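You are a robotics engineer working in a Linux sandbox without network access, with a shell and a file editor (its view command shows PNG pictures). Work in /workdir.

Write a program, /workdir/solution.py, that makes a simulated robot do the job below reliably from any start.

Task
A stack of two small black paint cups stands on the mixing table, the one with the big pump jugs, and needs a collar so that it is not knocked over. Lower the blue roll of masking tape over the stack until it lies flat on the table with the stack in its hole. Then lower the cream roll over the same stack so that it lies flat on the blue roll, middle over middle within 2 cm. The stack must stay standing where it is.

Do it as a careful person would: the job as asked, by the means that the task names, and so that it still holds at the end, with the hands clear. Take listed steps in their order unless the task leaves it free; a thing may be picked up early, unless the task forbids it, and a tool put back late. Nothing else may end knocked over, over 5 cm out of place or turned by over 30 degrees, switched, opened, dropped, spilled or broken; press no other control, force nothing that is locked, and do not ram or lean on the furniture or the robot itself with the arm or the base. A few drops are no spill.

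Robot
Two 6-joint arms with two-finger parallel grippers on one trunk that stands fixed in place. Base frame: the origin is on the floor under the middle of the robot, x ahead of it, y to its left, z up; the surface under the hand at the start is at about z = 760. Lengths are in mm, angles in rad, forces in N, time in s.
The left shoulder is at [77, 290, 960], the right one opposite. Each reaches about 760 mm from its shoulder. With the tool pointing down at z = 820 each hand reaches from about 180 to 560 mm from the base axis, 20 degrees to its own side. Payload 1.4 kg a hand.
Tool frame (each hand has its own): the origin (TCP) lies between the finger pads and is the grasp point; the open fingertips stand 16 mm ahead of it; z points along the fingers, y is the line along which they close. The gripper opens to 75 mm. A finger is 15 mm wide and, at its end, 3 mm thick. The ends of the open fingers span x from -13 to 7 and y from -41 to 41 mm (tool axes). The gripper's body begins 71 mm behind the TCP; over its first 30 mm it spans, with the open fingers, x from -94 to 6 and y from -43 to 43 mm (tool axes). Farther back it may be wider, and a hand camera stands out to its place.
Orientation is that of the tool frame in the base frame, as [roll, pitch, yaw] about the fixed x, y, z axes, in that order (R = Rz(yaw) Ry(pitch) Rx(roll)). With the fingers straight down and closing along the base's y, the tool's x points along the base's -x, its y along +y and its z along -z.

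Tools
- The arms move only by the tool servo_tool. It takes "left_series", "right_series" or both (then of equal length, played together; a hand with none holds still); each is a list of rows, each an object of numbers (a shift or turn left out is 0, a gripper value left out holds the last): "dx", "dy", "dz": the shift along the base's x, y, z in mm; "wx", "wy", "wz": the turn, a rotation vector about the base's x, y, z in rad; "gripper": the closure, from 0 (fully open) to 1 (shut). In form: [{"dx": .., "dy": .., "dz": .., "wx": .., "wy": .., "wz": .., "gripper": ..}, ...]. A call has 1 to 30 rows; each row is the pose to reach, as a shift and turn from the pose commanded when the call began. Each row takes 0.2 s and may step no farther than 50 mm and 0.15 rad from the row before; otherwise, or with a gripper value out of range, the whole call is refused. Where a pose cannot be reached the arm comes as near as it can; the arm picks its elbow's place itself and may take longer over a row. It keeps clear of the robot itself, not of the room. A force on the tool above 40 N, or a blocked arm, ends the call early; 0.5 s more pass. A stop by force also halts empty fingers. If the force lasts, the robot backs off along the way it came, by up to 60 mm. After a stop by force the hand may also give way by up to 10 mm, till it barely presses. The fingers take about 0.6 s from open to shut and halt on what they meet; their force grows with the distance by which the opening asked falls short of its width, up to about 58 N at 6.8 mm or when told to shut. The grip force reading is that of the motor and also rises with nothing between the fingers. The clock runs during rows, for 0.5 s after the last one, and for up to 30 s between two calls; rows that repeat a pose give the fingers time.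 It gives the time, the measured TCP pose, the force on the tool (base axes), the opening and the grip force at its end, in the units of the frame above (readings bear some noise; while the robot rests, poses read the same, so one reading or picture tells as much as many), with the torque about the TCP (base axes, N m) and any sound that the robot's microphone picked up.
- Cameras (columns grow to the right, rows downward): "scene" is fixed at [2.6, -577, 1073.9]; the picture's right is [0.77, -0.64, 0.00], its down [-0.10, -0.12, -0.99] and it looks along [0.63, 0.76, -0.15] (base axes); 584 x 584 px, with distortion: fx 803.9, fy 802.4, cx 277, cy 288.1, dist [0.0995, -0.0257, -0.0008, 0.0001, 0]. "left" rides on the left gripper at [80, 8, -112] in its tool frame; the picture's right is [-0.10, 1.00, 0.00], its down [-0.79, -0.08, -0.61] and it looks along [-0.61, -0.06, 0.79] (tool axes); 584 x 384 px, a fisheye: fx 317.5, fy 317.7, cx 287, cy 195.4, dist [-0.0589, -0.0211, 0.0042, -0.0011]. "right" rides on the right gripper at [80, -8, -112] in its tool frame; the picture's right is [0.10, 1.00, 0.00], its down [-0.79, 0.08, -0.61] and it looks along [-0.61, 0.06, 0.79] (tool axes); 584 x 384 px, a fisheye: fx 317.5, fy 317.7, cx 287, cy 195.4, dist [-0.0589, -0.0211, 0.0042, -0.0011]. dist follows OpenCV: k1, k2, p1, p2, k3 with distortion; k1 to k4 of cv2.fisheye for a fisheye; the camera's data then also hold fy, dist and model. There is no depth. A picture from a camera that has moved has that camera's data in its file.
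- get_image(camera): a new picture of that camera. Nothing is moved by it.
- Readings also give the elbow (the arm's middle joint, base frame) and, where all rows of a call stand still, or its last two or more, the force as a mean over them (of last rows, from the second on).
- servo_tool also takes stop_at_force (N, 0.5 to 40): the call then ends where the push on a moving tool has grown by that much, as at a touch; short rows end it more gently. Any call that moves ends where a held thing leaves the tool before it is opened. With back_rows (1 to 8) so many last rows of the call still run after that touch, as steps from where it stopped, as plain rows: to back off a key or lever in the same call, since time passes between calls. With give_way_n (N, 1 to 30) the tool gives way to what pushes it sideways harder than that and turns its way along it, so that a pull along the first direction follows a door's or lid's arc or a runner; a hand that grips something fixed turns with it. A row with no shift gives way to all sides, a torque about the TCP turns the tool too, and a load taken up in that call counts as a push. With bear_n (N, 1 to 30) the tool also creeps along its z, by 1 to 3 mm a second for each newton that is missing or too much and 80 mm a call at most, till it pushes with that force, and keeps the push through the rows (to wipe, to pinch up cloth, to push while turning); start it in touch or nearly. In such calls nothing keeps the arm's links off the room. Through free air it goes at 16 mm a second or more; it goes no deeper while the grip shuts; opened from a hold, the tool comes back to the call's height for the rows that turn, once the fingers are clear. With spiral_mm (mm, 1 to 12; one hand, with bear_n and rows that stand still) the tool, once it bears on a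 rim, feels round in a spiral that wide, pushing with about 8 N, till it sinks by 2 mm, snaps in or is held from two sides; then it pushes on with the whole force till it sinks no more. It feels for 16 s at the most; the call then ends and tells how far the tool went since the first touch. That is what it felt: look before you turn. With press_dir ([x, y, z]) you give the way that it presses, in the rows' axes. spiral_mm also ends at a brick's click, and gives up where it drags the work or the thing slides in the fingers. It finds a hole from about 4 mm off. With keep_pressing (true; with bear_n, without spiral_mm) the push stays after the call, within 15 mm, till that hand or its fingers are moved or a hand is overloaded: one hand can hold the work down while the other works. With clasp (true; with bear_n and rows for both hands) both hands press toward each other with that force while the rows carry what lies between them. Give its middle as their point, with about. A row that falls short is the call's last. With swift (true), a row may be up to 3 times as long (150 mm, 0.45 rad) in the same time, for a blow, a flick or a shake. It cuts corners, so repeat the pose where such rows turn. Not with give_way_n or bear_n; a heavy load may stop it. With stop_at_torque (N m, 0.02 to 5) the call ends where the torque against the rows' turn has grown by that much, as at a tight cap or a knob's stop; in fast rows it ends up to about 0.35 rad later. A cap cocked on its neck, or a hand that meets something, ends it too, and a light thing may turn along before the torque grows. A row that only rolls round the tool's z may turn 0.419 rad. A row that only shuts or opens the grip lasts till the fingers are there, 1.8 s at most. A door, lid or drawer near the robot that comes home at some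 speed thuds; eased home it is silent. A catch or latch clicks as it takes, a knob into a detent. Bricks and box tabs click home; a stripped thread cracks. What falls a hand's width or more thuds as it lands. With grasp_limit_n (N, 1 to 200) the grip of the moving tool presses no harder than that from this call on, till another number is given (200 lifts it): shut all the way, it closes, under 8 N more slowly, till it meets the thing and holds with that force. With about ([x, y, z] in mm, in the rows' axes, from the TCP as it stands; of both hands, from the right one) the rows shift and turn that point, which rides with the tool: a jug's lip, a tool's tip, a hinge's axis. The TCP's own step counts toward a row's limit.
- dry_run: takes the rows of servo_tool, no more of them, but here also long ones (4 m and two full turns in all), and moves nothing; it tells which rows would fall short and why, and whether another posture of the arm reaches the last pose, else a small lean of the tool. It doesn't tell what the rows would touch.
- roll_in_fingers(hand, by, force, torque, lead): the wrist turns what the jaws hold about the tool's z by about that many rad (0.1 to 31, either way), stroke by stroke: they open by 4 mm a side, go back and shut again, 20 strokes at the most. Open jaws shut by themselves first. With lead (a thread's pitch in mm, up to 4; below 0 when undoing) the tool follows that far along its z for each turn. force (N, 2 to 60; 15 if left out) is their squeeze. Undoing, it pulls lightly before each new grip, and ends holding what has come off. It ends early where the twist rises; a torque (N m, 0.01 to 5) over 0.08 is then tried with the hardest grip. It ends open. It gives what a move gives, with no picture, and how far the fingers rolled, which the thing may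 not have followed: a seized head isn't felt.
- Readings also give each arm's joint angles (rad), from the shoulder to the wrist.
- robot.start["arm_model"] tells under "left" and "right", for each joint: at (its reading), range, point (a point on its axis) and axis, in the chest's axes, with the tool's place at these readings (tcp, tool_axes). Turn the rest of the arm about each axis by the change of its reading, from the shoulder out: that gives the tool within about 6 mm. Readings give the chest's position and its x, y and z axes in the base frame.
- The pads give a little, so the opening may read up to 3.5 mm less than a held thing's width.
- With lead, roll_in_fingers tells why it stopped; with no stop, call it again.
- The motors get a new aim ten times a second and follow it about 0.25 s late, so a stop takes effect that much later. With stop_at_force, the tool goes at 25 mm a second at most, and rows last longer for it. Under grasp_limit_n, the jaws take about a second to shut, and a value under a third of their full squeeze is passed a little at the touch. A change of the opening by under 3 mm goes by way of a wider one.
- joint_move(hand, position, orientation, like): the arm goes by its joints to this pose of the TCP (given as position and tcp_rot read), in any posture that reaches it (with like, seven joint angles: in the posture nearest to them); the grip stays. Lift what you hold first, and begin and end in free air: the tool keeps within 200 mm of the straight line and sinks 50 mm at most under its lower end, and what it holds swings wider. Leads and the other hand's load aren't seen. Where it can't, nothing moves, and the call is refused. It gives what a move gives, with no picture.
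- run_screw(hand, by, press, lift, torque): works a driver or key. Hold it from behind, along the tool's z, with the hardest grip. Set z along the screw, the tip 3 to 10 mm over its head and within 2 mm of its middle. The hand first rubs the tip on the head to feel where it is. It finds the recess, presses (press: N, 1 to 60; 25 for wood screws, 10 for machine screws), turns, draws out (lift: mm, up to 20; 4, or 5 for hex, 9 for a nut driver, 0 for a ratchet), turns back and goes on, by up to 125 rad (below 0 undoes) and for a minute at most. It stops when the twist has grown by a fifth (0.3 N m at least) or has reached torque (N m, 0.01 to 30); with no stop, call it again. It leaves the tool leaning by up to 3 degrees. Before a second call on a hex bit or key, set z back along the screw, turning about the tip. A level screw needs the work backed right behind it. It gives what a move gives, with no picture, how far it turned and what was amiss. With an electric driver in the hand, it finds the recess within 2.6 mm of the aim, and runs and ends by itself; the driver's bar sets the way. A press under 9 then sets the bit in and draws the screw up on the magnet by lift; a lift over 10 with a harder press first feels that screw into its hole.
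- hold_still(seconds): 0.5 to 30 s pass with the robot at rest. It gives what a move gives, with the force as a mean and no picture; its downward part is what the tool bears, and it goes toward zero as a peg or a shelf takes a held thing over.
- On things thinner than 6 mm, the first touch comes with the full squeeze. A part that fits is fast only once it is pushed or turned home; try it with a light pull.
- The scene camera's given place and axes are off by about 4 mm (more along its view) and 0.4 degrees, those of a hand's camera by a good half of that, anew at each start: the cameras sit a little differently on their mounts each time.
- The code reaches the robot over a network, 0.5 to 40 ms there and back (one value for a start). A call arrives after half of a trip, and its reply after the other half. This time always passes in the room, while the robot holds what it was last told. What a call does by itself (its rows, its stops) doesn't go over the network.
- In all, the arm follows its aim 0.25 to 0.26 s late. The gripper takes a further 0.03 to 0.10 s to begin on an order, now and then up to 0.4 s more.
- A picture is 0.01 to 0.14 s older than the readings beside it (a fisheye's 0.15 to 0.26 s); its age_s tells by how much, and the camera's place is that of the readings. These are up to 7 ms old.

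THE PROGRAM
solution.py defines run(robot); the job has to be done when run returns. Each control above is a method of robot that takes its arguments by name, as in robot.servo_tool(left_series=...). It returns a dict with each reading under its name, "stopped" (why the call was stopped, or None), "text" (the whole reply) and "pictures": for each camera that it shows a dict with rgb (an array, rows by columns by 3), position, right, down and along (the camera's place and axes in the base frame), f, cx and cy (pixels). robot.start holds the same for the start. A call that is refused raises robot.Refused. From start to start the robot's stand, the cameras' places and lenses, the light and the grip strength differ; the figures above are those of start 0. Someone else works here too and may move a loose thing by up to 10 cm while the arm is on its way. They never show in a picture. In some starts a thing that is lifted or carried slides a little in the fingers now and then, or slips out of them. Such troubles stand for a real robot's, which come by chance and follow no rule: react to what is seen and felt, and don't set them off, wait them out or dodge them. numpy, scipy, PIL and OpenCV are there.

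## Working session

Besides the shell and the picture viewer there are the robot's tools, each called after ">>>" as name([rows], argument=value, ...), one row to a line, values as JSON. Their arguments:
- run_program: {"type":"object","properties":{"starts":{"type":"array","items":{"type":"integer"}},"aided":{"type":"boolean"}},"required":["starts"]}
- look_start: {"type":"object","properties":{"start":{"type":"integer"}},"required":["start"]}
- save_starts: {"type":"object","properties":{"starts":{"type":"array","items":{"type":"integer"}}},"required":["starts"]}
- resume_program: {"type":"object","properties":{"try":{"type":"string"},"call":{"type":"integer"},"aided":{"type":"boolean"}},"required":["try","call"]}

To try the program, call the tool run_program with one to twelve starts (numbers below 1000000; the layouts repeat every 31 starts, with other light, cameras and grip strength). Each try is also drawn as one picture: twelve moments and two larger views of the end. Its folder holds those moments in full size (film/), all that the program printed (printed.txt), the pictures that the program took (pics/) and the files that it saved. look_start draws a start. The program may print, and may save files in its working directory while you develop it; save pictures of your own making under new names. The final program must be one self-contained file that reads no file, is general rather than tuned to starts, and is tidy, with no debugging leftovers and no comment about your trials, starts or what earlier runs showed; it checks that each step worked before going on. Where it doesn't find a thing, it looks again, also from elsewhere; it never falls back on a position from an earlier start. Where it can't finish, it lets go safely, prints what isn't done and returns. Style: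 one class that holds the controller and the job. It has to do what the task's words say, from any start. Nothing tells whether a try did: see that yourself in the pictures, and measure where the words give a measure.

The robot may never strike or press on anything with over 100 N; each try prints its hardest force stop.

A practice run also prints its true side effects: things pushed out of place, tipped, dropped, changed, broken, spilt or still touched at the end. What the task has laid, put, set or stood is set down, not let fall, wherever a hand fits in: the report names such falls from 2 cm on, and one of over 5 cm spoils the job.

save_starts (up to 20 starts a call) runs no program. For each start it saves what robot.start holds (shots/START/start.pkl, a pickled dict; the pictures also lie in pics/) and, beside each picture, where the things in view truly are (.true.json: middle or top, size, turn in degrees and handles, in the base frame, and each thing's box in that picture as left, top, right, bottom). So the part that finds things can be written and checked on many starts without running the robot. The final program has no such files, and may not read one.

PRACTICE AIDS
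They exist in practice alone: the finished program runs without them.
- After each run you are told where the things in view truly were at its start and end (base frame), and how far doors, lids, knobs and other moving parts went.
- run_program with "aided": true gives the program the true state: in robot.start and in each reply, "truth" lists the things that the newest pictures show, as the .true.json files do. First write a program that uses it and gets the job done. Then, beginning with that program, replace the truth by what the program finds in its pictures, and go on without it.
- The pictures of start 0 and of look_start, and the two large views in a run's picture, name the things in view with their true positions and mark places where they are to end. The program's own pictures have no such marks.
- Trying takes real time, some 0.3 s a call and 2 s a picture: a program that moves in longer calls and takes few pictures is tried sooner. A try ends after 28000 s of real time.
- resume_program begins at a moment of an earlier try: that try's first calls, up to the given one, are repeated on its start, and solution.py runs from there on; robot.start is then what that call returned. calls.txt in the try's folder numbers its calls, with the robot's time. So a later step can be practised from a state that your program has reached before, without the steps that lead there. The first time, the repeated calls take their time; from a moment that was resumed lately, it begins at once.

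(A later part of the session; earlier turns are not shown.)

```bash
cd /workdir && ls -dt runs/* | head -5 && df -h /workdir | tail -1 && cmp solution.py dev/final_v5.py && echo "solution unchanged"
```

```text
runs/028_start83659
runs/028_start61417
runs/028_start135892
runs/028_start72538
runs/027_start50003
/dev/vda        252G  6.1G   76G   8% /
solution unchanged
```

>>> run_program(starts=[50041,50075])

```text
start 50041: the program ran to its end; ended at 168 s after 104 calls; force stops 0; side effects: none; picture: runs/029_start50041/film.png
truly, at the start (base frame, mm): masking tape middle [540.0, -60.0, 788.0], turned -90.0 degrees; mixing table top [615.0, -581.0, 760.0], turned -90.0 degrees; masking tape middle [570.0, 60.0, 788.0], turned -90.0 degrees; cup lid middle [390.0, -150.0, 809.0], turned -90.0 degrees; small cup of olive paint middle [390.0, -150.0, 796.0], turned -90.0 degrees; cup lid middle [390.0, -150.0, 784.0], turned -90.0 degrees; small cup of olive paint middle [390.0, -150.0, 771.0], turned -90.0 degrees; wide brush middle [533.0, -214.0, 873.0], turned -2.0 degrees; round brush middle [583.0, -187.0, 872.0], turned -122.0 degrees; small canvas middle [570.0, 0.0, 768.0], turned 0.0 degrees; flat brush middle [581.0, -244.0, 872.0], turned 119.0 degrees; brush pot middle [565.0, -215.0, 815.0], turned -90.0 degrees; stir stick middle [485.0, -440.0, 761.0], turned -88.0 degrees; mixing cup of coral paint middle [550.0, -410.0, 775.0], turned 67.0 degrees; mixing cup of blue paint middle [610.0, -330.0, 775.0], turned -12.0 degrees; portion cup middle [710.0, 70.0, 775.0], turned 139.0 degrees
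truly, at the end (base frame, mm): masking tape middle [384.0, -157.0, 772.0], turned -98.0 degrees; mixing table top [615.0, -581.0, 760.0], turned -90.0 degrees; masking tape middle [387.0, -156.0, 797.0], turned -118.0 degrees; cup lid middle [390.0, -150.0, 809.0], turned -90.0 degrees; small cup of olive paint middle [390.0, -150.0, 796.0], turned -90.0 degrees; wide brush middle [533.0, -214.0, 873.0], turned -2.0 degrees; small cup of olive paint middle [390.0, -150.0, 771.0], turned -90.0 degrees; stir stick middle [485.0, -440.0, 761.0], turned -88.0 degrees; flat brush middle [581.0, -244.0, 872.0], turned 119.0 degrees; round brush middle [583.0, -187.0, 872.0], turned -122.0 degrees; mixing cup of coral paint middle [550.0, -410.0, 775.0], turned 67.0 degrees; brush pot middle [565.0, -215.0, 815.0], turned -90.0 degrees; mixing cup of blue paint middle [610.0, -330.0, 775.0], turned -12.0 degrees; mixing cup of white paint middle [545.0, -570.0, 775.0], turned 179.0 degrees; mixing cup of yellow paint middle [605.0, -490.0, 775.0], turned -26.0 degrees; cup lid middle [674.0, 428.0, 822.0], turned 4.0 degrees
Done: both rolls lie flat round the stack.

start 50075: the program ran to its end; ended at 157 s after 108 calls; force stops 0; side effects: none; picture: runs/029_start50075/film.png
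truly, at the start (base frame, mm): masking tape middle [540.0, -60.0, 788.0], turned -90.0 degrees; mixing table top [615.0, -581.0, 760.0], turned -90.0 degrees; masking tape middle [570.0, 60.0, 788.0], turned -90.0 degrees; cup lid middle [390.0, -150.0, 809.0], turned -90.0 degrees; small cup of olive paint middle [390.0, -150.0, 796.0], turned -90.0 degrees; cup lid middle [390.0, -150.0, 784.0], turned -90.0 degrees; small cup of olive paint middle [390.0, -150.0, 771.0], turned -90.0 degrees; wide brush middle [533.0, -214.0, 873.0], turned -2.0 degrees; round brush middle [583.0, -187.0, 872.0], turned -122.0 degrees; flat brush middle [581.0, -244.0, 872.0], turned 119.0 degrees; brush pot middle [565.0, -215.0, 815.0], turned -90.0 degrees; small canvas middle [570.0, 0.0, 768.0], turned 0.0 degrees; stir stick middle [485.0, -440.0, 761.0], turned -88.0 degrees; mixing cup of coral paint middle [550.0, -410.0, 775.0], turned 67.0 degrees; mixing cup of blue paint middle [610.0, -330.0, 775.0], turned -12.0 degrees
truly, at the end (base frame, mm): masking tape middle [384.0, -157.0, 772.0], turned -97.0 degrees; mixing table top [615.0, -581.0, 760.0], turned -90.0 degrees; masking tape middle [387.0, -155.0, 797.0], turned -116.0 degrees; cup lid middle [391.0, -150.0, 809.0], turned -89.0 degrees; small cup of olive paint middle [391.0, -150.0, 796.0], turned -89.0 degrees; wide brush middle [533.0, -214.0, 873.0], turned -2.0 degrees; stir stick middle [485.0, -440.0, 761.0], turned -88.0 degrees; flat brush middle [581.0, -244.0, 872.0], turned 119.0 degrees; round brush middle [583.0, -187.0, 872.0], turned -122.0 degrees; mixing cup of coral paint middle [550.0, -410.0, 775.0], turned 67.0 degrees; brush pot middle [565.0, -215.0, 815.0], turned -90.0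 degrees; mixing cup of blue paint middle [610.0, -330.0, 775.0], turned -12.0 degrees; mixing cup of white paint middle [545.0, -570.0, 775.0], turned 179.0 degrees; mixing cup of yellow paint middle [605.0, -490.0, 775.0], turned -26.0 degrees; cup lid middle [674.0, 428.0, 822.0], turned 4.0 degrees; cup of black paint middle [674.0, 428.0, 806.0], turned 4.0 degrees
Done: both rolls lie flat round the stack.
```

```bash
cd /workdir && for d in runs/028_*; do echo "== $d"; ls -la $d | tail -n +4; [ -f $d/printed.txt ] && cat $d/printed.txt; [ -f $d/calls.txt ] && tail -2 $d/calls.txt; [ -d $d/pics ] && ls $d/pics | wc -l; done
```

```text
== runs/028_start135892
drwxr-xr-x   2 agent agent  4096 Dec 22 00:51 .link
drwxr-xr-x   2 agent agent  4096 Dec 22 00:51 pics
-rw-r--r--   1 agent agent     0 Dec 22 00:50 printed.txt
-rw-r--r--   1 agent agent 50876 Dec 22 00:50 solution.py
10
== runs/028_start61417
drwxr-xr-x   2 agent agent  4096 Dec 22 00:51 .link
drwxr-xr-x   2 agent agent  4096 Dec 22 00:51 pics
-rw-r--r--   1 agent agent     0 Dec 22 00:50 printed.txt
-rw-r--r--   1 agent agent 50876 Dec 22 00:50 solution.py
10
== runs/028_start72538
drwxr-xr-x   2 agent agent  4096 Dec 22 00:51 .link
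drwxr-xr-x   2 agent agent  4096 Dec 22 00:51 pics
-rw-r--r--   1 agent agent     0 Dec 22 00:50 printed.txt
-rw-r--r--   1 agent agent 50876 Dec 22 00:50 solution.py
10
== runs/028_start83659
drwxr-xr-x   2 agent agent  4096 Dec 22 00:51 .link
drwxr-xr-x   2 agent agent  4096 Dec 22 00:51 pics
-rw-r--r--   1 agent agent     0 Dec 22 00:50 printed.txt
-rw-r--r--   1 agent agent 50876 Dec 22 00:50 solution.py
10
```

>>> run_program(starts=[61417,72538,83659,94771,135892,246913,357024,468145,579266,680387])

```text
start 61417: the program ran to its end; ended at 151 s after 106 calls; force stops 0; side effects: none; picture: runs/030_start61417/film.png
truly, at the start (base frame, mm): masking tape middle [590.0, -10.0, 788.0], turned -90.0 degrees; mixing table top [665.0, -531.0, 760.0], turned -90.0 degrees; masking tape middle [620.0, 110.0, 788.0], turned -90.0 degrees; cup lid middle [440.0, -100.0, 809.0], turned -90.0 degrees; small cup of olive paint middle [440.0, -100.0, 796.0], turned -90.0 degrees; cup lid middle [440.0, -100.0, 784.0], turned -90.0 degrees; small cup of olive paint middle [440.0, -100.0, 771.0], turned -90.0 degrees; wide brush middle [583.0, -164.0, 873.0], turned -2.0 degrees; flat brush middle [631.0, -194.0, 872.0], turned 119.0 degrees; round brush middle [633.0, -137.0, 872.0], turned -122.0 degrees; brush pot middle [615.0, -165.0, 815.0], turned -90.0 degrees; stir stick middle [535.0, -390.0, 761.0], turned -88.0 degrees; mixing cup of coral paint middle [600.0, -360.0, 775.0], turned 67.0 degrees; mixing cup of blue paint middle [660.0, -280.0, 775.0], turned -12.0 degrees; small canvas middle [620.0, 50.0, 768.0], turned 0.0 degrees
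truly, at the end (base frame, mm): masking tape middle [434.0, -107.0, 772.0], turned -92.0 degrees; mixing table top [665.0, -531.0, 760.0], turned -90.0 degrees; masking tape middle [438.0, -107.0, 797.0], turned -100.0 degrees; cup lid middle [440.0, -100.0, 809.0], turned -90.0 degrees; small cup of olive paint middle [440.0, -100.0, 796.0], turned -90.0 degrees; stir stick middle [535.0, -390.0, 761.0], turned -88.0 degrees; wide brush middle [583.0, -164.0, 873.0], turned -2.0 degrees; mixing cup of coral paint middle [600.0, -360.0, 775.0], turned 67.0 degrees; flat brush middle [631.0, -194.0, 872.0], turned 119.0 degrees; brush pot middle [615.0, -165.0, 815.0], turned -90.0 degrees; round brush middle [633.0, -137.0, 872.0], turned -122.0 degrees; mixing cup of white paint middle [595.0, -520.0, 775.0], turned 179.0 degrees; mixing cup of blue paint middle [660.0, -280.0, 775.0], turned -12.0 degrees; mixing cup of yellow paint middle [655.0, -440.0, 775.0], turned -26.0 degrees
Done: both rolls lie flat round the stack.

start 72538: the program ran to its end; ended at 161 s after 104 calls; force stops 0; side effects: none; picture: runs/030_start72538/film.png
truly, at the start (base frame, mm): masking tape middle [540.0, -10.0, 788.0], turned -90.0 degrees; mixing table top [615.0, -531.0, 760.0], turned -90.0 degrees; masking tape middle [570.0, 110.0, 788.0], turned -90.0 degrees; cup lid middle [390.0, -100.0, 809.0], turned -90.0 degrees; small cup of olive paint middle [390.0, -100.0, 796.0], turned -90.0 degrees; cup lid middle [390.0, -100.0, 784.0], turned -90.0 degrees; wide brush middle [533.0, -164.0, 873.0], turned -2.0 degrees; small cup of olive paint middle [390.0, -100.0, 771.0], turned -90.0 degrees; flat brush middle [581.0, -194.0,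 872.0], turned 119.0 degrees; round brush middle [583.0, -137.0, 872.0], turned -122.0 degrees; brush pot middle [565.0, -165.0, 815.0], turned -90.0 degrees; stir stick middle [485.0, -390.0, 761.0], turned -88.0 degrees; mixing cup of coral paint middle [550.0, -360.0, 775.0], turned 67.0 degrees; mixing cup of blue paint middle [610.0, -280.0, 775.0], turned -12.0 degrees; small canvas middle [570.0, 50.0, 768.0], turned 0.0 degrees; spare cup of pink paint middle [705.0, -215.0, 775.0], turned -111.0 degrees
truly, at the end (base frame, mm): masking tape middle [384.0, -105.0, 772.0], turned -102.0 degrees; mixing table top [615.0, -531.0, 760.0], turned -90.0 degrees; masking tape middle [388.0, -104.0, 797.0], turned -124.0 degrees; stir stick middle [485.0, -390.0, 761.0], turned -88.0 degrees; cup lid middle [390.0, -100.0, 809.0], turned -90.0 degrees; small cup of olive paint middle [390.0, -100.0, 796.0], turned -90.0 degrees; wide brush middle [533.0, -164.0, 873.0], turned -2.0 degrees; mixing cup of coral paint middle [550.0, -360.0, 775.0], turned 67.0 degrees; flat brush middle [581.0, -194.0, 872.0], turned 119.0 degrees; round brush middle [583.0, -137.0, 872.0], turned -122.0 degrees; brush pot middle [565.0, -165.0, 815.0], turned -90.0 degrees; mixing cup of white paint middle [545.0, -520.0, 775.0], turned 179.0 degrees; mixing cup of blue paint middle [610.0, -280.0, 775.0], turned -12.0 degrees; mixing cup of yellow paint middle [605.0, -440.0, 775.0], turned -26.0 degrees; water cup middle [550.0, -625.0, 803.0], turned -90.0 degrees
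Done: both rolls lie flat round the stack.

start 83659: the program ran to its end; ended at 156 s after 104 calls; force stops 0; side effects: none; picture: runs/030_start83659/film.png
truly, at the start (base frame, mm): masking tape middle [540.0, -60.0, 788.0], turned -90.0 degrees; mixing table top [615.0, -581.0, 760.0], turned -90.0 degrees; masking tape middle [570.0, 60.0, 788.0], turned -90.0 degrees; cup lid middle [390.0, -150.0, 809.0], turned -90.0 degrees; small cup of olive paint middle [390.0, -150.0, 796.0], turned -90.0 degrees; cup lid middle [390.0, -150.0, 784.0], turned -90.0 degrees; small cup of olive paint middle [390.0, -150.0, 771.0], turned -90.0 degrees; wide brush middle [533.0, -214.0, 873.0], turned -2.0 degrees; round brush middle [583.0, -187.0, 872.0], turned -122.0 degrees; flat brush middle [581.0, -244.0, 872.0], turned 119.0 degrees; brush pot middle [565.0, -215.0, 815.0], turned -90.0 degrees; small canvas middle [570.0, 0.0, 768.0], turned 0.0 degrees; stir stick middle [485.0, -440.0, 761.0], turned -88.0 degrees; mixing cup of coral paint middle [550.0, -410.0, 775.0], turned 67.0 degrees; mixing cup of blue paint middle [610.0, -330.0, 775.0], turned -12.0 degrees; spare cup of pink paint middle [705.0, -265.0, 775.0], turned -111.0 degrees
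truly, at the end (base frame, mm): masking tape middle [385.0, -155.0, 772.0], turned -94.0 degrees; mixing table top [615.0, -581.0, 760.0], turned -90.0 degrees; masking tape middle [387.0, -155.0, 797.0], turned -119.0 degrees; cup lid middle [390.0, -150.0, 809.0], turned -90.0 degrees; small cup of olive paint middle [390.0, -150.0, 796.0], turned -90.0 degrees; wide brush middle [533.0, -214.0, 873.0], turned -2.0 degrees; stir stick middle [485.0, -440.0, 761.0], turned -88.0 degrees; flat brush middle [581.0, -244.0, 872.0], turned 119.0 degrees; round brush middle [583.0, -187.0, 872.0], turned -122.0 degrees; mixing cup of coral paint middle [550.0, -410.0, 775.0], turned 67.0 degrees; brush pot middle [565.0, -215.0, 815.0], turned -90.0 degrees; mixing cup of blue paint middle [610.0, -330.0, 775.0], turned -12.0 degrees; mixing cup of white paint middle [545.0, -570.0, 775.0], turned 179.0 degrees; mixing cup of yellow paint middle [605.0, -490.0, 775.0], turned -26.0 degrees; cup lid middle [674.0, 428.0, 822.0], turned 4.0 degrees; cup of black paint middle [674.0, 428.0, 806.0], turned 4.0 degrees
Done: both rolls lie flat round the stack.

start 94771: the program ran to its end; ended at 157 s after 104 calls; force stops 0; side effects: none; picture: runs/030_start94771/film.png
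truly, at the start (base frame, mm): masking tape middle [540.0, -60.0, 788.0], turned -90.0 degrees; mixing table top [615.0, -581.0, 760.0], turned -90.0 degrees; masking tape middle [570.0, 60.0, 788.0], turned -90.0 degrees; cup lid middle [390.0, -150.0, 809.0], turned -90.0 degrees; small cup of olive paint middle [390.0, -150.0, 796.0], turned -90.0 degrees; cup lid middle [390.0, -150.0, 784.0], turned -90.0 degrees; small cup of olive paint middle [390.0, -150.0, 771.0], turned -90.0 degrees; wide brush middle [533.0, -214.0, 873.0], turned -2.0 degrees; small canvas middle [570.0, 0.0, 768.0], turned 0.0 degrees; round brush middle [583.0, -187.0, 872.0], turned -122.0 degrees; flat brush middle [581.0, -244.0, 872.0], turned 119.0 degrees; brush pot middle [565.0, -215.0, 815.0], turned -90.0 degrees; stir stick middle [485.0, -440.0, 761.0], turned -88.0 degrees; mixing cup of coral paint middle [550.0, -410.0, 775.0], turned 67.0 degrees; portion cup middle [710.0, 70.0, 775.0], turned 139.0 degrees; mixing cup of blue paint middle [610.0, -330.0, 775.0], turned -12.0 degrees
truly, at the end (base frame, mm): masking tape middle [384.0, -157.0, 772.0], turned -99.0 degrees; mixing table top [615.0, -581.0, 760.0], turned -90.0 degrees; masking tape middle [387.0, -156.0, 797.0], turned -118.0 degrees; cup lid middle [390.0, -150.0, 809.0], turned -90.0 degrees; small cup of olive paint middle [390.0, -150.0, 796.0], turned -90.0 degrees; wide brush middle [533.0, -214.0, 873.0], turned -2.0 degrees; stir stick middle [485.0, -440.0, 761.0], turned -88.0 degrees; flat brush middle [581.0, -244.0, 872.0], turned 119.0 degrees; round brush middle [583.0, -187.0, 872.0], turned -122.0 degrees; mixing cup of coral paint middle [550.0, -410.0, 775.0], turned 67.0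 degrees; brush pot middle [565.0, -215.0, 815.0], turned -90.0 degrees; mixing cup of blue paint middle [610.0, -330.0, 775.0], turned -12.0 degrees; mixing cup of white paint middle [545.0, -570.0, 775.0], turned 179.0 degrees; mixing cup of yellow paint middle [605.0, -490.0, 775.0], turned -26.0 degrees; cup lid middle [674.0, 428.0, 822.0], turned 4.0 degrees; cup of black paint middle [674.0, 428.0, 806.0], turned 4.0 degrees
Done: both rolls lie flat round the stack.

start 135892: the program ran to its end; ended at 151 s after 106 calls; force stops 0; side effects: none; picture: runs/030_start135892/film.png
truly, at the start (base frame, mm): masking tape middle [540.0, -60.0, 788.0], turned -90.0 degrees; mixing table top [615.0, -581.0, 760.0], turned -90.0 degrees; masking tape middle [570.0, 60.0, 788.0], turned -90.0 degrees; cup lid middle [390.0, -150.0, 809.0], turned -90.0 degrees; small cup of olive paint middle [390.0, -150.0, 796.0], turned -90.0 degrees; cup lid middle [390.0, -150.0, 784.0], turned -90.0 degrees; small cup of olive paint middle [390.0, -150.0, 771.0], turned -90.0 degrees; wide brush middle [533.0, -214.0, 873.0], turned -2.0 degrees; flat brush middle [581.0, -244.0, 872.0], turned 119.0 degrees; round brush middle [583.0, -187.0, 872.0], turned -122.0 degrees; brush pot middle [565.0, -215.0, 815.0], turned -90.0 degrees; stir stick middle [485.0, -440.0, 761.0], turned -88.0 degrees; mixing cup of coral paint middle [550.0, -410.0, 775.0], turned 67.0 degrees; mixing cup of blue paint middle [610.0, -330.0, 775.0], turned -12.0 degrees; small canvas middle [570.0, 0.0, 768.0], turned 0.0 degrees; cup lid middle [705.0, -265.0, 791.0], turned -111.0 degrees
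truly, at the end (base frame, mm): masking tape middle [385.0, -155.0, 772.0], turned -101.0 degrees; mixing table top [615.0, -581.0, 760.0], turned -90.0 degrees; masking tape middle [386.0, -156.0, 797.0], turned -119.0 degrees; cup lid middle [390.0, -150.0, 809.0], turned -90.0 degrees; small cup of olive paint middle [390.0, -150.0, 796.0], turned -90.0 degrees; wide brush middle [533.0, -214.0, 873.0], turned -2.0 degrees; small cup of olive paint middle [390.0, -150.0, 771.0], turned -90.0 degrees; stir stick middle [485.0, -440.0, 761.0], turned -88.0 degrees; flat brush middle [581.0, -244.0, 872.0], turned 119.0 degrees; round brush middle [583.0, -187.0, 872.0], turned -122.0 degrees; mixing cup of coral paint middle [550.0, -410.0, 775.0], turned 67.0 degrees; brush pot middle [565.0, -215.0, 815.0], turned -90.0 degrees; mixing cup of blue paint middle [610.0, -330.0, 775.0], turned -12.0 degrees; mixing cup of white paint middle [545.0, -570.0, 775.0], turned 179.0 degrees; mixing cup of yellow paint middle [605.0, -490.0, 775.0], turned -26.0 degrees; cup lid middle [674.0, 428.0, 822.0], turned 4.0 degrees
Done: both rolls lie flat round the stack.

start 246913: the program ran to its end; ended at 130 s after 78 calls; force stops 0; side effects: masking tape was dropped, not set down; masking tape was let fall 7 cm into its place; picture: runs/030_start246913/film.png
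truly, at the start (base frame, mm): masking tape middle [540.0, -10.0, 788.0], turned -90.0 degrees; mixing table top [615.0, -531.0, 760.0], turned -90.0 degrees; masking tape middle [570.0, 110.0, 788.0], turned -90.0 degrees; cup lid middle [390.0, -100.0, 809.0], turned -90.0 degrees; small cup of olive paint middle [390.0, -100.0, 796.0], turned -90.0 degrees; cup lid middle [390.0, -100.0, 784.0], turned -90.0 degrees; small cup of olive paint middle [390.0, -100.0, 771.0], turned -90.0 degrees; wide brush middle [533.0, -164.0, 873.0], turned -2.0 degrees; round brush middle [583.0, -137.0, 872.0], turned -122.0 degrees; flat brush middle [581.0, -194.0, 872.0], turned 119.0 degrees; brush pot middle [565.0, -165.0, 815.0], turned -90.0 degrees; small canvas middle [570.0, 50.0, 768.0], turned 0.0 degrees; stir stick middle [485.0, -390.0, 761.0], turned -88.0 degrees; mixing cup of coral paint middle [550.0, -360.0, 775.0], turned 67.0 degrees; mixing cup of blue paint middle [610.0, -280.0, 775.0], turned -12.0 degrees; cup lid middle [705.0, -215.0, 791.0], turned -111.0 degrees
truly, at the end (base frame, mm): masking tape middle [389.0, -106.0, 772.0], turned -86.0 degrees; mixing table top [615.0, -531.0, 760.0], turned -90.0 degrees; masking tape middle [388.0, -105.0, 797.0], turned -117.0 degrees; cup lid middle [390.0, -100.0, 809.0], turned -90.0 degrees; stir stick middle [485.0, -390.0, 761.0], turned -88.0 degrees; small cup of olive paint middle [390.0, -100.0, 796.0], turned -90.0 degrees; wide brush middle [533.0, -164.0, 873.0], turned -2.0 degrees; mixing cup of coral paint middle [550.0, -360.0, 775.0], turned 67.0 degrees; flat brush middle [581.0, -194.0, 872.0], turned 119.0 degrees; round brush middle [583.0, -137.0, 872.0], turned -122.0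 degrees; brush pot middle [565.0, -165.0, 815.0], turned -90.0 degrees; mixing cup of white paint middle [545.0, -520.0, 775.0], turned 179.0 degrees; mixing cup of blue paint middle [610.0, -280.0, 775.0], turned -12.0 degrees; mixing cup of yellow paint middle [605.0, -440.0, 775.0], turned -26.0 degrees; water cup middle [550.0, -625.0, 803.0], turned -90.0 degrees
Done: both rolls lie flat round the stack.

start 357024: the program ran to its end; ended at 160 s after 106 calls; force stops 0; side effects: none; picture: runs/030_start357024/film.png
truly, at the start (base frame, mm): masking tape middle [540.0, -10.0, 788.0], turned -90.0 degrees; mixing table top [615.0, -531.0, 760.0], turned -90.0 degrees; masking tape middle [570.0, 110.0, 788.0], turned -90.0 degrees; cup lid middle [390.0, -100.0, 809.0], turned -90.0 degrees; small cup of olive paint middle [390.0, -100.0, 796.0], turned -90.0 degrees; cup lid middle [390.0, -100.0, 784.0], turned -90.0 degrees; small cup of olive paint middle [390.0, -100.0, 771.0], turned -90.0 degrees; wide brush middle [533.0, -164.0, 873.0], turned -2.0 degrees; round brush middle [583.0, -137.0, 872.0], turned -122.0 degrees; flat brush middle [581.0, -194.0, 872.0], turned 119.0 degrees; small canvas middle [570.0, 50.0, 768.0], turned 0.0 degrees; brush pot middle [565.0, -165.0, 815.0], turned -90.0 degrees; stir stick middle [485.0, -390.0, 761.0], turned -88.0 degrees; mixing cup of coral paint middle [550.0, -360.0, 775.0], turned 67.0 degrees; mixing cup of blue paint middle [610.0, -280.0, 775.0], turned -12.0 degrees; cup lid middle [700.0, 308.0, 791.0], turned -132.0 degrees
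truly, at the end (base frame, mm): masking tape middle [385.0, -105.0, 772.0], turned -97.0 degrees; mixing table top [615.0, -531.0, 760.0], turned -90.0 degrees; masking tape middle [387.0, -103.0, 797.0], turned -117.0 degrees; cup lid middle [391.0, -99.0, 809.0], turned -90.0 degrees; stir stick middle [485.0, -390.0, 761.0], turned -88.0 degrees; small cup of olive paint middle [391.0, -99.0, 796.0], turned -90.0 degrees; wide brush middle [533.0, -164.0, 873.0], turned -2.0 degrees; flat brush middle [581.0, -194.0, 872.0], turned 119.0 degrees; mixing cup of coral paint middle [550.0, -360.0, 775.0], turned 67.0 degrees; round brush middle [583.0, -137.0, 872.0], turned -122.0 degrees; brush pot middle [565.0, -165.0, 815.0], turned -90.0 degrees; mixing cup of white paint middle [545.0, -520.0, 775.0], turned 179.0 degrees; mixing cup of blue paint middle [610.0, -280.0, 775.0], turned -12.0 degrees; mixing cup of yellow paint middle [605.0, -440.0, 775.0], turned -26.0 degrees; water cup middle [550.0, -625.0, 803.0], turned -90.0 degrees
Done: both rolls lie flat round the stack.

start 468145: the program ran to its end; ended at 212 s after 128 calls; force stops 0; side effects: none; picture: runs/030_start468145/film.png
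truly, at the start (base frame, mm): masking tape middle [540.0, -10.0, 788.0], turned -90.0 degrees; mixing table top [615.0, -531.0, 760.0], turned -90.0 degrees; masking tape middle [570.0, 110.0, 788.0], turned -90.0 degrees; cup lid middle [390.0, -100.0, 809.0], turned -90.0 degrees; small cup of olive paint middle [390.0, -100.0, 796.0], turned -90.0 degrees; cup lid middle [390.0, -100.0, 784.0], turned -90.0 degrees; small cup of olive paint middle [390.0, -100.0, 771.0], turned -90.0 degrees; wide brush middle [533.0, -164.0, 873.0], turned -2.0 degrees; round brush middle [583.0, -137.0, 872.0], turned -122.0 degrees; flat brush middle [581.0, -194.0, 872.0], turned 119.0 degrees; brush pot middle [565.0, -165.0, 815.0], turned -90.0 degrees; small canvas middle [570.0, 50.0, 768.0], turned 0.0 degrees; stir stick middle [485.0, -390.0, 761.0], turned -88.0 degrees; mixing cup of coral paint middle [550.0, -360.0, 775.0], turned 67.0 degrees; mixing cup of blue paint middle [610.0, -280.0, 775.0], turned -12.0 degrees; portion cup middle [710.0, 120.0, 775.0], turned 139.0 degrees
truly, at the end (base frame, mm): masking tape middle [387.0, -95.0, 772.0], turned -95.0 degrees; mixing table top [615.0, -531.0, 760.0], turned -90.0 degrees; masking tape middle [387.0, -99.0, 797.0], turned -119.0 degrees; stir stick middle [485.0, -390.0, 761.0], turned -88.0 degrees; cup lid middle [390.0, -100.0, 809.0], turned -90.0 degrees; small cup of olive paint middle [390.0, -100.0, 796.0], turned -90.0 degrees; wide brush middle [533.0, -164.0, 873.0], turned -2.0 degrees; mixing cup of coral paint middle [550.0, -360.0, 775.0], turned 67.0 degrees; flat brush middle [581.0, -194.0, 872.0], turned 119.0 degrees; round brush middle [583.0, -137.0, 872.0], turned -122.0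 degrees; brush pot middle [565.0, -165.0, 815.0], turned -90.0 degrees; mixing cup of white paint middle [545.0, -520.0, 775.0], turned 179.0 degrees; mixing cup of blue paint middle [610.0, -280.0, 775.0], turned -12.0 degrees; mixing cup of yellow paint middle [605.0, -440.0, 775.0], turned -26.0 degrees; water cup middle [550.0, -625.0, 803.0], turned -90.0 degrees; cup lid middle [674.0, 478.0, 822.0], turned 4.0 degrees
Done: both rolls lie flat round the stack.

start 579266: the program ran to its end; ended at 169 s after 104 calls; force stops 0; side effects: none; picture: runs/030_start579266/film.png
truly, at the start (base frame, mm): masking tape middle [590.0, -10.0, 788.0], turned -90.0 degrees; mixing table top [665.0, -531.0, 760.0], turned -90.0 degrees; masking tape middle [620.0, 110.0, 788.0], turned -90.0 degrees; cup lid middle [440.0, -100.0, 809.0], turned -90.0 degrees; small cup of olive paint middle [440.0, -100.0, 796.0], turned -90.0 degrees; cup lid middle [440.0, -100.0, 784.0], turned -90.0 degrees; small cup of olive paint middle [440.0, -100.0, 771.0], turned -90.0 degrees; small canvas middle [620.0, 50.0, 768.0], turned 0.0 degrees; wide brush middle [583.0, -164.0, 873.0], turned -2.0 degrees; round brush middle [633.0, -137.0, 872.0], turned -122.0 degrees; flat brush middle [631.0, -194.0, 872.0], turned 119.0 degrees; brush pot middle [615.0, -165.0, 815.0], turned -90.0 degrees
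truly, at the end (base frame, mm): masking tape middle [436.0, -108.0, 772.0], turned -95.0 degrees; mixing table top [665.0, -531.0, 760.0], turned -90.0 degrees; masking tape middle [440.0, -104.0, 797.0], turned -100.0 degrees; cup lid middle [442.0, -99.0, 809.0], turned -91.0 degrees; small cup of olive paint middle [442.0, -99.0, 796.0], turned -91.0 degrees; stir stick middle [535.0, -390.0, 761.0], turned -88.0 degrees; wide brush middle [583.0, -164.0, 873.0], turned -2.0 degrees; mixing cup of coral paint middle [600.0, -360.0, 775.0], turned 67.0 degrees; flat brush middle [631.0, -194.0, 872.0], turned 119.0 degrees; brush pot middle [615.0, -165.0, 815.0], turned -90.0 degrees; round brush middle [633.0, -137.0, 872.0], turned -122.0 degrees; mixing cup of white paint middle [595.0, -520.0, 775.0], turned 179.0 degrees; mixing cup of blue paint middle [660.0, -280.0, 775.0], turned -12.0 degrees; mixing cup of yellow paint middle [655.0, -440.0, 775.0], turned -26.0 degrees
Done: both rolls lie flat round the stack.

start 680387: the program ran to its end; ended at 153 s after 104 calls; force stops 0; side effects: none; picture: runs/030_start680387/film.png
truly, at the start (base frame, mm): masking tape middle [540.0, -10.0, 788.0], turned -90.0 degrees; mixing table top [615.0, -531.0, 760.0], turned -90.0 degrees; masking tape middle [570.0, 110.0, 788.0], turned -90.0 degrees; cup lid middle [390.0, -100.0, 809.0], turned -90.0 degrees; small cup of olive paint middle [390.0, -100.0, 796.0], turned -90.0 degrees; cup lid middle [390.0, -100.0, 784.0], turned -90.0 degrees; small cup of olive paint middle [390.0, -100.0, 771.0], turned -90.0 degrees; wide brush middle [533.0, -164.0, 873.0], turned -2.0 degrees; round brush middle [583.0, -137.0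, 872.0], turned -122.0 degrees; flat brush middle [581.0, -194.0, 872.0], turned 119.0 degrees; brush pot middle [565.0, -165.0, 815.0], turned -90.0 degrees; stir stick middle [485.0, -390.0, 761.0], turned -88.0 degrees; small canvas middle [570.0, 50.0, 768.0], turned 0.0 degrees; mixing cup of coral paint middle [550.0, -360.0, 775.0], turned 67.0 degrees; mixing cup of blue paint middle [610.0, -280.0, 775.0], turned -12.0 degrees
truly, at the end (base frame, mm): masking tape middle [381.0, -104.0, 772.0], turned -97.0 degrees; mixing table top [615.0, -531.0, 760.0], turned -90.0 degrees; masking tape middle [386.0, -102.0, 797.0], turned -120.0 degrees; stir stick middle [485.0, -390.0, 761.0], turned -88.0 degrees; cup lid middle [390.0, -100.0, 809.0], turned -90.0 degrees; wide brush middle [533.0, -164.0, 873.0], turned -2.0 degrees; small cup of olive paint middle [390.0, -100.0, 796.0], turned -90.0 degrees; flat brush middle [581.0, -194.0, 872.0], turned 119.0 degrees; mixing cup of coral paint middle [550.0, -360.0, 775.0], turned 67.0 degrees; round brush middle [583.0, -137.0, 872.0], turned -122.0 degrees; brush pot middle [565.0, -165.0, 815.0], turned -90.0 degrees; mixing cup of white paint middle [545.0, -520.0, 775.0], turned 179.0 degrees; mixing cup of blue paint middle [610.0, -280.0, 775.0], turned -12.0 degrees; mixing cup of yellow paint middle [605.0, -440.0, 775.0], turned -26.0 degrees; water cup middle [550.0, -625.0, 803.0], turned -90.0 degrees; cup lid middle [674.0, 478.0, 822.0], turned 4.0 degrees
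Done: both rolls lie flat round the stack.
```

View /workdir/runs/030_start246913/film.png

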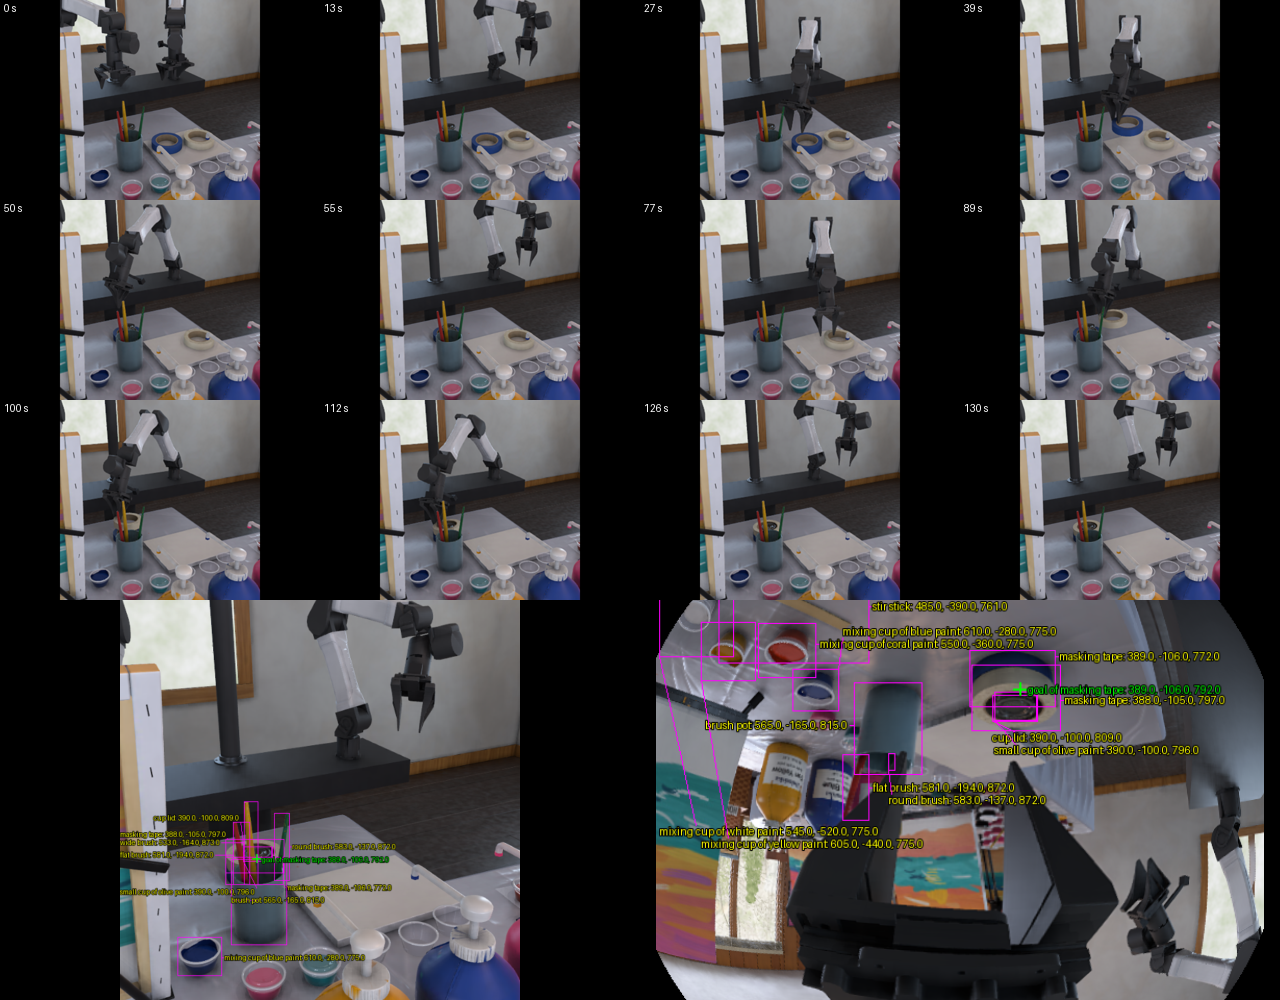

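View /workdir/runs/030_start468145/film.png

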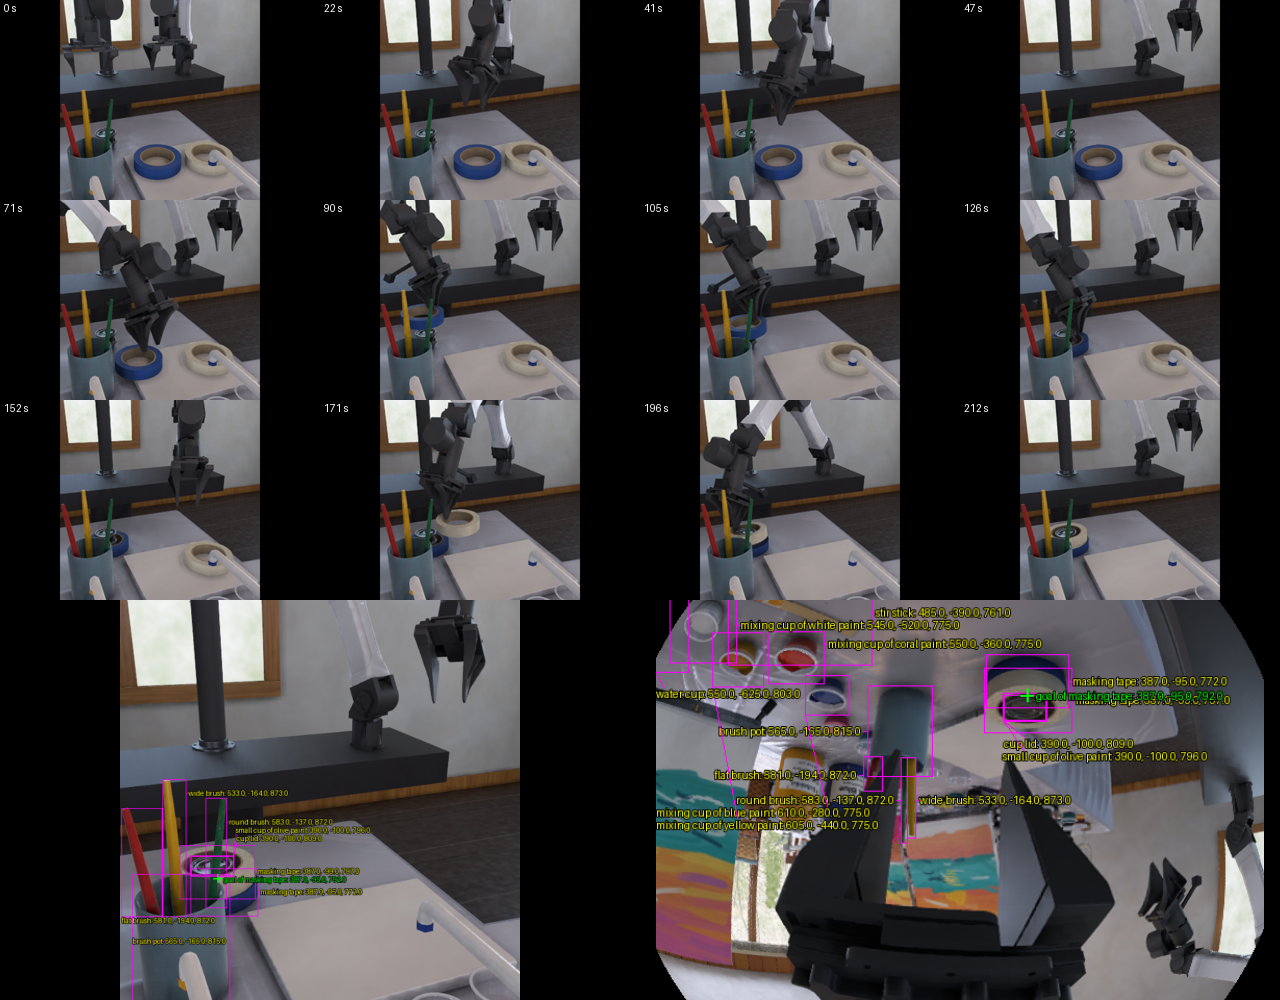

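```bash
cd /workdir && head -45 runs/030_start246913/calls.txt | tr '\n' ';'; echo; ls runs/030_start246913/pics/*.png | xargs -n1 basename | tr '\n' ' '; echo; cat dev/tail.py; ls dev
```

```text
1 4.4 s servo_tool;2 4.5 s get_image;3 9.2 s get_image;4 12.9 s get_image;5 21.5 s servo_tool;6 21.5 s get_image;7 24.0 s servo_tool;8 24.1 s get_image;9 26.6 s servo_tool;10 26.6 s get_image;11 29.1 s servo_tool;12 29.1 s get_image;13 31.4 s servo_tool;14 31.4 s get_image;15 33.3 s servo_tool;16 33.3 s get_image;17 35.5 s servo_tool;18 37.6 s servo_tool;19 39.0 s servo_tool;20 39.0 s get_image;21 41.9 s servo_tool;22 42.0 s get_image;23 44.5 s servo_tool;24 45.5 s servo_tool;25 45.5 s get_image;26 48.7 s servo_tool;27 49.8 s servo_tool;28 55.0 s servo_tool;29 55.0 s get_image;30 60.1 s get_image;31 62.1 s get_image;32 70.5 s servo_tool;33 70.6 s get_image;34 72.6 s servo_tool;35 72.6 s get_image;36 75.0 s servo_tool;37 75.0 s get_image;38 77.3 s servo_tool;39 77.4 s get_image;40 79.2 s servo_tool;41 79.2 s get_image;42 81.0 s servo_tool;43 83.2 s servo_tool;44 84.5 s servo_tool;45 84.6 s get_image;
000_left.png 000_right.png 000_scene.png 002_scene.png 003_left.png 004_right.png 008_left.png 010_left.png 013_left.png 015_left.png 017_left.png 020_left.png 025_left.png 027_left.png 031_left.png 037_scene.png 038_left.png 040_right.png 043_left.png 045_left.png 047_left.png 050_left.png 052_left.png 057_left.png 060_left.png 062_left.png 063_right.png 064_scene.png 066_left.png 068_left.png 071_left.png 073_left.png 075_left.png 078_left.png 080_left.png 090_left.png 094_scene.png 095_left.png 096_right.png 


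# ===== development logging (not part of the final program) =====
import pickle as _pk, traceback as _tb
_LOG=[]; _FITS=[]; _OUT=[]
_print=print
def print(*a):
    _OUT.append('!! '+' '.join(map(str,a))); _print(*a)
def _f(v,n=1): return '['+' '.join(f'{x:.{n}f}' for x in v)+']'
class _Proxy:
    def __init__(s,r): s._r=r; s.start=r.start; s.Refused=r.Refused; s.n=0; s.last=None; _LOG.append(dict(kind='start',reply={k:v for k,v in r.start.items() if k!='pictures'}))
    def __getattr__(s,name):
        fn=getattr(s._r,name)
        def call(**kw):
            rep=fn(**kw); s.n+=1; s.last=rep
            _LOG.append(dict(kind=name,n=s.n,kw=kw,reply=rep))
            if name!='get_image':
                for h in HANDS:
                    if h+'_series' in kw:
                        row=kw[h+'_series'][-1]
                        _OUT.append(f"{s.n:3d} t{rep['t']} {h[0]} d{_f([row.get(k,0) for k in('dx','dy','dz')])} -> {rep[h+'_position']} w{rep[h+'_grip_width']} F{_f(rep[h+'_wrist_force'],0)} {rep['stopped'] or ''}"+''.join(' | '+l for l in rep['text'].split('\n') if 'reach' in l or 'sound' in l or 'heard' in l))
            return rep
        return call
_fit0=fit_thing
def fit_thing(view,name,guess,others,doubt):
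    f=_fit0(view,name,guess,others,doubt)
    _FITS.append(dict(name=name,guess=guess,others=others,doubt=doubt,fit=None if f is None else dict(vars(f))))
    return f
class _Dbg(CollarJob):
    def take_view(s,c):
        s._v=super().take_view(c); s._e=_LOG[-1]; s._e.update(camera=c,anchor=s._v.anchor,opening=s._v.opening); return s._v
    def look(s,camera,*a,**k):
        _FITS.clear(); seen=super().look(camera,*a,**k); s._e['wanted']=set(a[0]) if a else set()
        e=s._e; e.update(fits=list(_FITS),seen=seen,places={n:s.place(n) for n in s.known()},cam=s.camera(s._v),tools={h:s.tool(h) for h in HANDS},holder=dict(s.holder),poses=dict(s.poses))
        txt=[]
        for n in s.known():
            fs=[f['fit'] for f in _FITS if f['name'].replace('top cup','stack').replace('sunk cup','stack')==n and f['fit']]
            b=max(fs,key=lambda f:f['support']) if fs else None
            if n=='pot' and n not in seen: continue
            txt.append(f"{n[0].upper() if n in seen else n[0]}{'*' if n in s.holder else ''}{_f(s.place(n)[:3,3],1 if n!='pot' else 0)}"+(f"{slant(s.place(n))/DEG:.1f}d" if n in ROLLS else '')+(f"({b['support']:.2f}/{b['share']:.2f})" if b else ''))
        _OUT.append(f"{e['n']:3d} LOOK {camera} "+' '.join(txt))
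        return seen
    def plan_grip(s,*a,**k):
        g=super().plan_grip(*a,**k)
        if g: _OUT.append(f"PLAN {a[0]} {g.hand} side {g.side} head {g.heading/DEG:.0f} lean {g.lean/DEG:.0f} cost {g.cost:.1f}")
        return g
    def note_grasp(s,*a): _LOG.append(dict(kind='grasp',n=-1,a=a)); super().note_grasp(*a)
    def note_release(s,*a): _LOG.append(dict(kind='release',n=-1,a=a)); super().note_release(*a)
    def line_up(s,*a):
        g=super().line_up(*a)
        _OUT.append(f"LINEUP head {g.heading/DEG:.0f} cost {g.cost:.1f}" if g else "LINEUP failed"); return g
def run(robot):
    try: _Dbg(_Proxy(robot)).run()
    except Exception: print(_tb.format_exc())
    finally:
        _pk.dump(_LOG,open('log.pkl','wb')); open('trace.txt','w').write('\n'.join(_OUT)+'\n')
build.sh
c1.png
cand_blue_cream_stack_pot.pkl
ch.py
crop1.py
data.pkl
data.py
dims.py
ends_027.png
err.pkl
ev.py
exp_move.py
final_v4.py
final_v5.py
fr.py
job.py
kin.py
m_right.png
m_scene.png
mont.py
ov.py
part1.py
part1_v2.py
part1_v3.py
part1_v4.py
part2.py
part2_v1.py
part2_v2.py
part2_v3.py
part2_v4.py
replay.py
rp.out
rp.sh
rp_base0.pkl
rp_base1.pkl
rp_v10.pkl
rp_v11.pkl
rp_v20.pkl
rp_v21.pkl
rp_v30.pkl
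rp_v31.pkl
show.png
show.py
slip_50003.png
summ.py
t1.py
t10.py
t11.py
t12.py
t13.py
t14.py
t15.py
t16.py
t17.py
t18.py
t19.py
t2.py
t20.py
t21.py
t22.py
t23.py
t24.py
t25.py
t26.py
t3.py
t4.py
t5.py
t6.py
t7.py
t8.py
t9.py
tail.py
tr.py
truthlog.py
vis0.py
```

```bash
cd /workdir && python3 - <<'E'
from PIL import Image
fs=['025_left','027_left','031_left','038_left']
sheet=Image.new('RGB',(1168,768))
for i,f in enumerate(fs): sheet.paste(Image.open(f'runs/030_start246913/pics/{f}.png').convert('RGB'),(584*(i%2),384*(i//2)))
sheet.save('dev/fall_246913.png')
E
cat dev/exp_move.py | head -60; cat dev/truthlog.py | head -60; cat dev/tr.py | head -40
```

```text
# ===== experiment: the robot first shifts the rolls itself, then works from stale beliefs =====
class _Exp(_Dbg):
    def relocate(s,rng):
        s.survey(ROLLS+('stack',)); s.old={r:s.place(r) for r in ROLLS}; b=s.place('blue')[:2,3]; c=s.place('cream')[:2,3]
        cx,cy=c[0],c[1]-60
        for roll in ROLLS:
            for _ in range(500):
                a=rng.uniform(0,7); p=s.place(roll)[:3,3]+rng.uniform(40,100)*np.array([np.cos(a),np.sin(a),0])
                on=abs(p[0]-cx)<70 and abs(p[1]-cy)<95
                off=abs(p[0]-cx)>162 or abs(p[1]-cy)>187
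                if not(on or off) or p[0]>668: continue
                if any(norm(p[:2]-s.place(n)[:2,3])<56+BULK[n][0]+(15 if n!='stack' else 70) for n in s.known([roll])): continue
                break
            else: continue
            p[2]=776 if on else 760
            for _ in range(3):
                g=s.plan_grip(roll)
                if not g or not s.pick(roll,g): s.survey(ROLLS); continue
                g.heading+=s.bearing(g.hand,pose_of(p))-s.bearing(g.hand,s.place(roll))
                for _ in range(30):
                    if s.reach_left(g.hand,shifted(grip_pose(pose_of(p),g),60*UP))<12: p[:2]+=0.1*(s.place(roll)[:2,3]-p[:2])
                s.put_back(roll,g,p); ok=s.holding(g.hand); s.let_go(roll); s.survey(ROLLS)
                if ok: break
            _OUT.append(f'!! RELOCATED {roll} want {np.round(p)} is {np.round(s.place(roll)[:3,3])}')
        s.stale=set(ROLLS); s.rng=rng; s.fool=set(['blue'])
    stale=fool=()
    def attempt(s,roll):
        if roll in s.stale: s.stale.remove(roll); s.poses[roll]=s.old[roll]; _OUT.append('!! STALE '+roll)
        return super().attempt(roll)
    def line_up(s,roll,g):
        if roll in s.fool:
            s.fool.remove(roll); a=s.rng.uniform(1.2,4.5); d=(s.rng.uniform(10,30) if s.rng.random()<.5 else s.rng.uniform(30,100))*np.array([np.cos(a),np.sin(a),0])
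            s.poses['stack']=shifted(s.poses['stack'],d); _OUT.append(f'!! STACK BELIEF {np.round(d)}')
        return super().line_up(roll,g)
def run(robot):
    try:
        J=_Exp(_Proxy(robot)); J.relocate(np.random.default_rng(int(robot.start['pictures']['scene']['rgb'].sum()))); J.run()
    except Exception: print(_tb.format_exc())
    finally:
        _pk.dump(_LOG,open('log.pkl','wb')); open('trace.txt','w').write('\n'.join(_OUT)+'\n')
import pickle,sys,numpy as np
np.set_printoptions(precision=1,suppress=True,linewidth=200)
L=pickle.load(open(sys.argv[1]+'/log.pkl','rb'))
lo,hi=(int(sys.argv[2]),int(sys.argv[3])) if len(sys.argv)>2 else (0,9999)
prev=None
for e in L[1:]:
    if e['kind']!='get_image' or not lo<=e['n']<=hi: continue
    t=e['reply'].get('truth') or []
    rolls=[(x['centre'],x['tilt']) for x in t if x['name']=='masking tape']
    cups=[(x['centre'],x['tilt']) for x in t if 'olive' in x['name']]
    f=lambda l:' '.join(f"({c[0]:.0f},{c[1]:.0f},{c[2]:.0f}{'' if not k else ' t'+str(k)})" for c,k in l)
    est=' '.join(f"{n[0].upper() if n in e['seen'] else n[0]}({p[0,3]:.1f},{p[1,3]:.1f},{p[2,3]+(12.4 if n in('blue','cream') else 0):.1f})" for n,p in e.get('places',{}).items() if n!='pot')
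    print(e['n'],e['camera'][0],'T rolls',f(rolls),'cups',f(cups),'| E',est)
"""compact trace with truth: tr.py run [lo hi] [-m]"""
import pickle,sys,re,numpy as np
run=sys.argv[1]; a=[x for x in sys.argv[2:] if x[0]!='-']; lo,hi=(int(a[0]),int(a[1])) if a else (0,9999)
L={e['n']:e for e in pickle.load(open(run+'/log.pkl','rb'))[1:]}
n=0
for line in open(run+'/trace.txt'):
    line=line.rstrip(); m=re.match(r' *(\d+) (\S+)',line)
    if m: n=int(m[1])
    if not lo<=n<=hi: continue
    if m and m[2]=='LOOK':
        t=L[n]['reply'].get('truth') or []
        f=lambda key:' '.join(f"({x['centre'][0]:.0f},{x['centre'][1]:.0f},{x['centre'][2]-(12.4 if key[0]=='m' else 0):.0f}{'' if not x['tilt'] else 't'+str(x['tilt'])})" for x in t if key in x['name'])
        line=re.sub(r'(\d)\.\d(?=[ \]])',r'\1',re.sub(r'\d+\.\d(?=[ \]])',lambda m:f"{float(m[0]):.0f}",line)).replace('LOOK ','').replace('(0.','(.').replace('/0.','/.')
        if '-p' not in sys.argv: line=re.sub(r' P\[.*','',line)
        print(line,'|T',f('masking'),f('olive')) if t else print(line)
    elif not m or '-m' in sys.argv or re.search(r'\] \S',line.split('F[')[-1]): print(line[:200])
```

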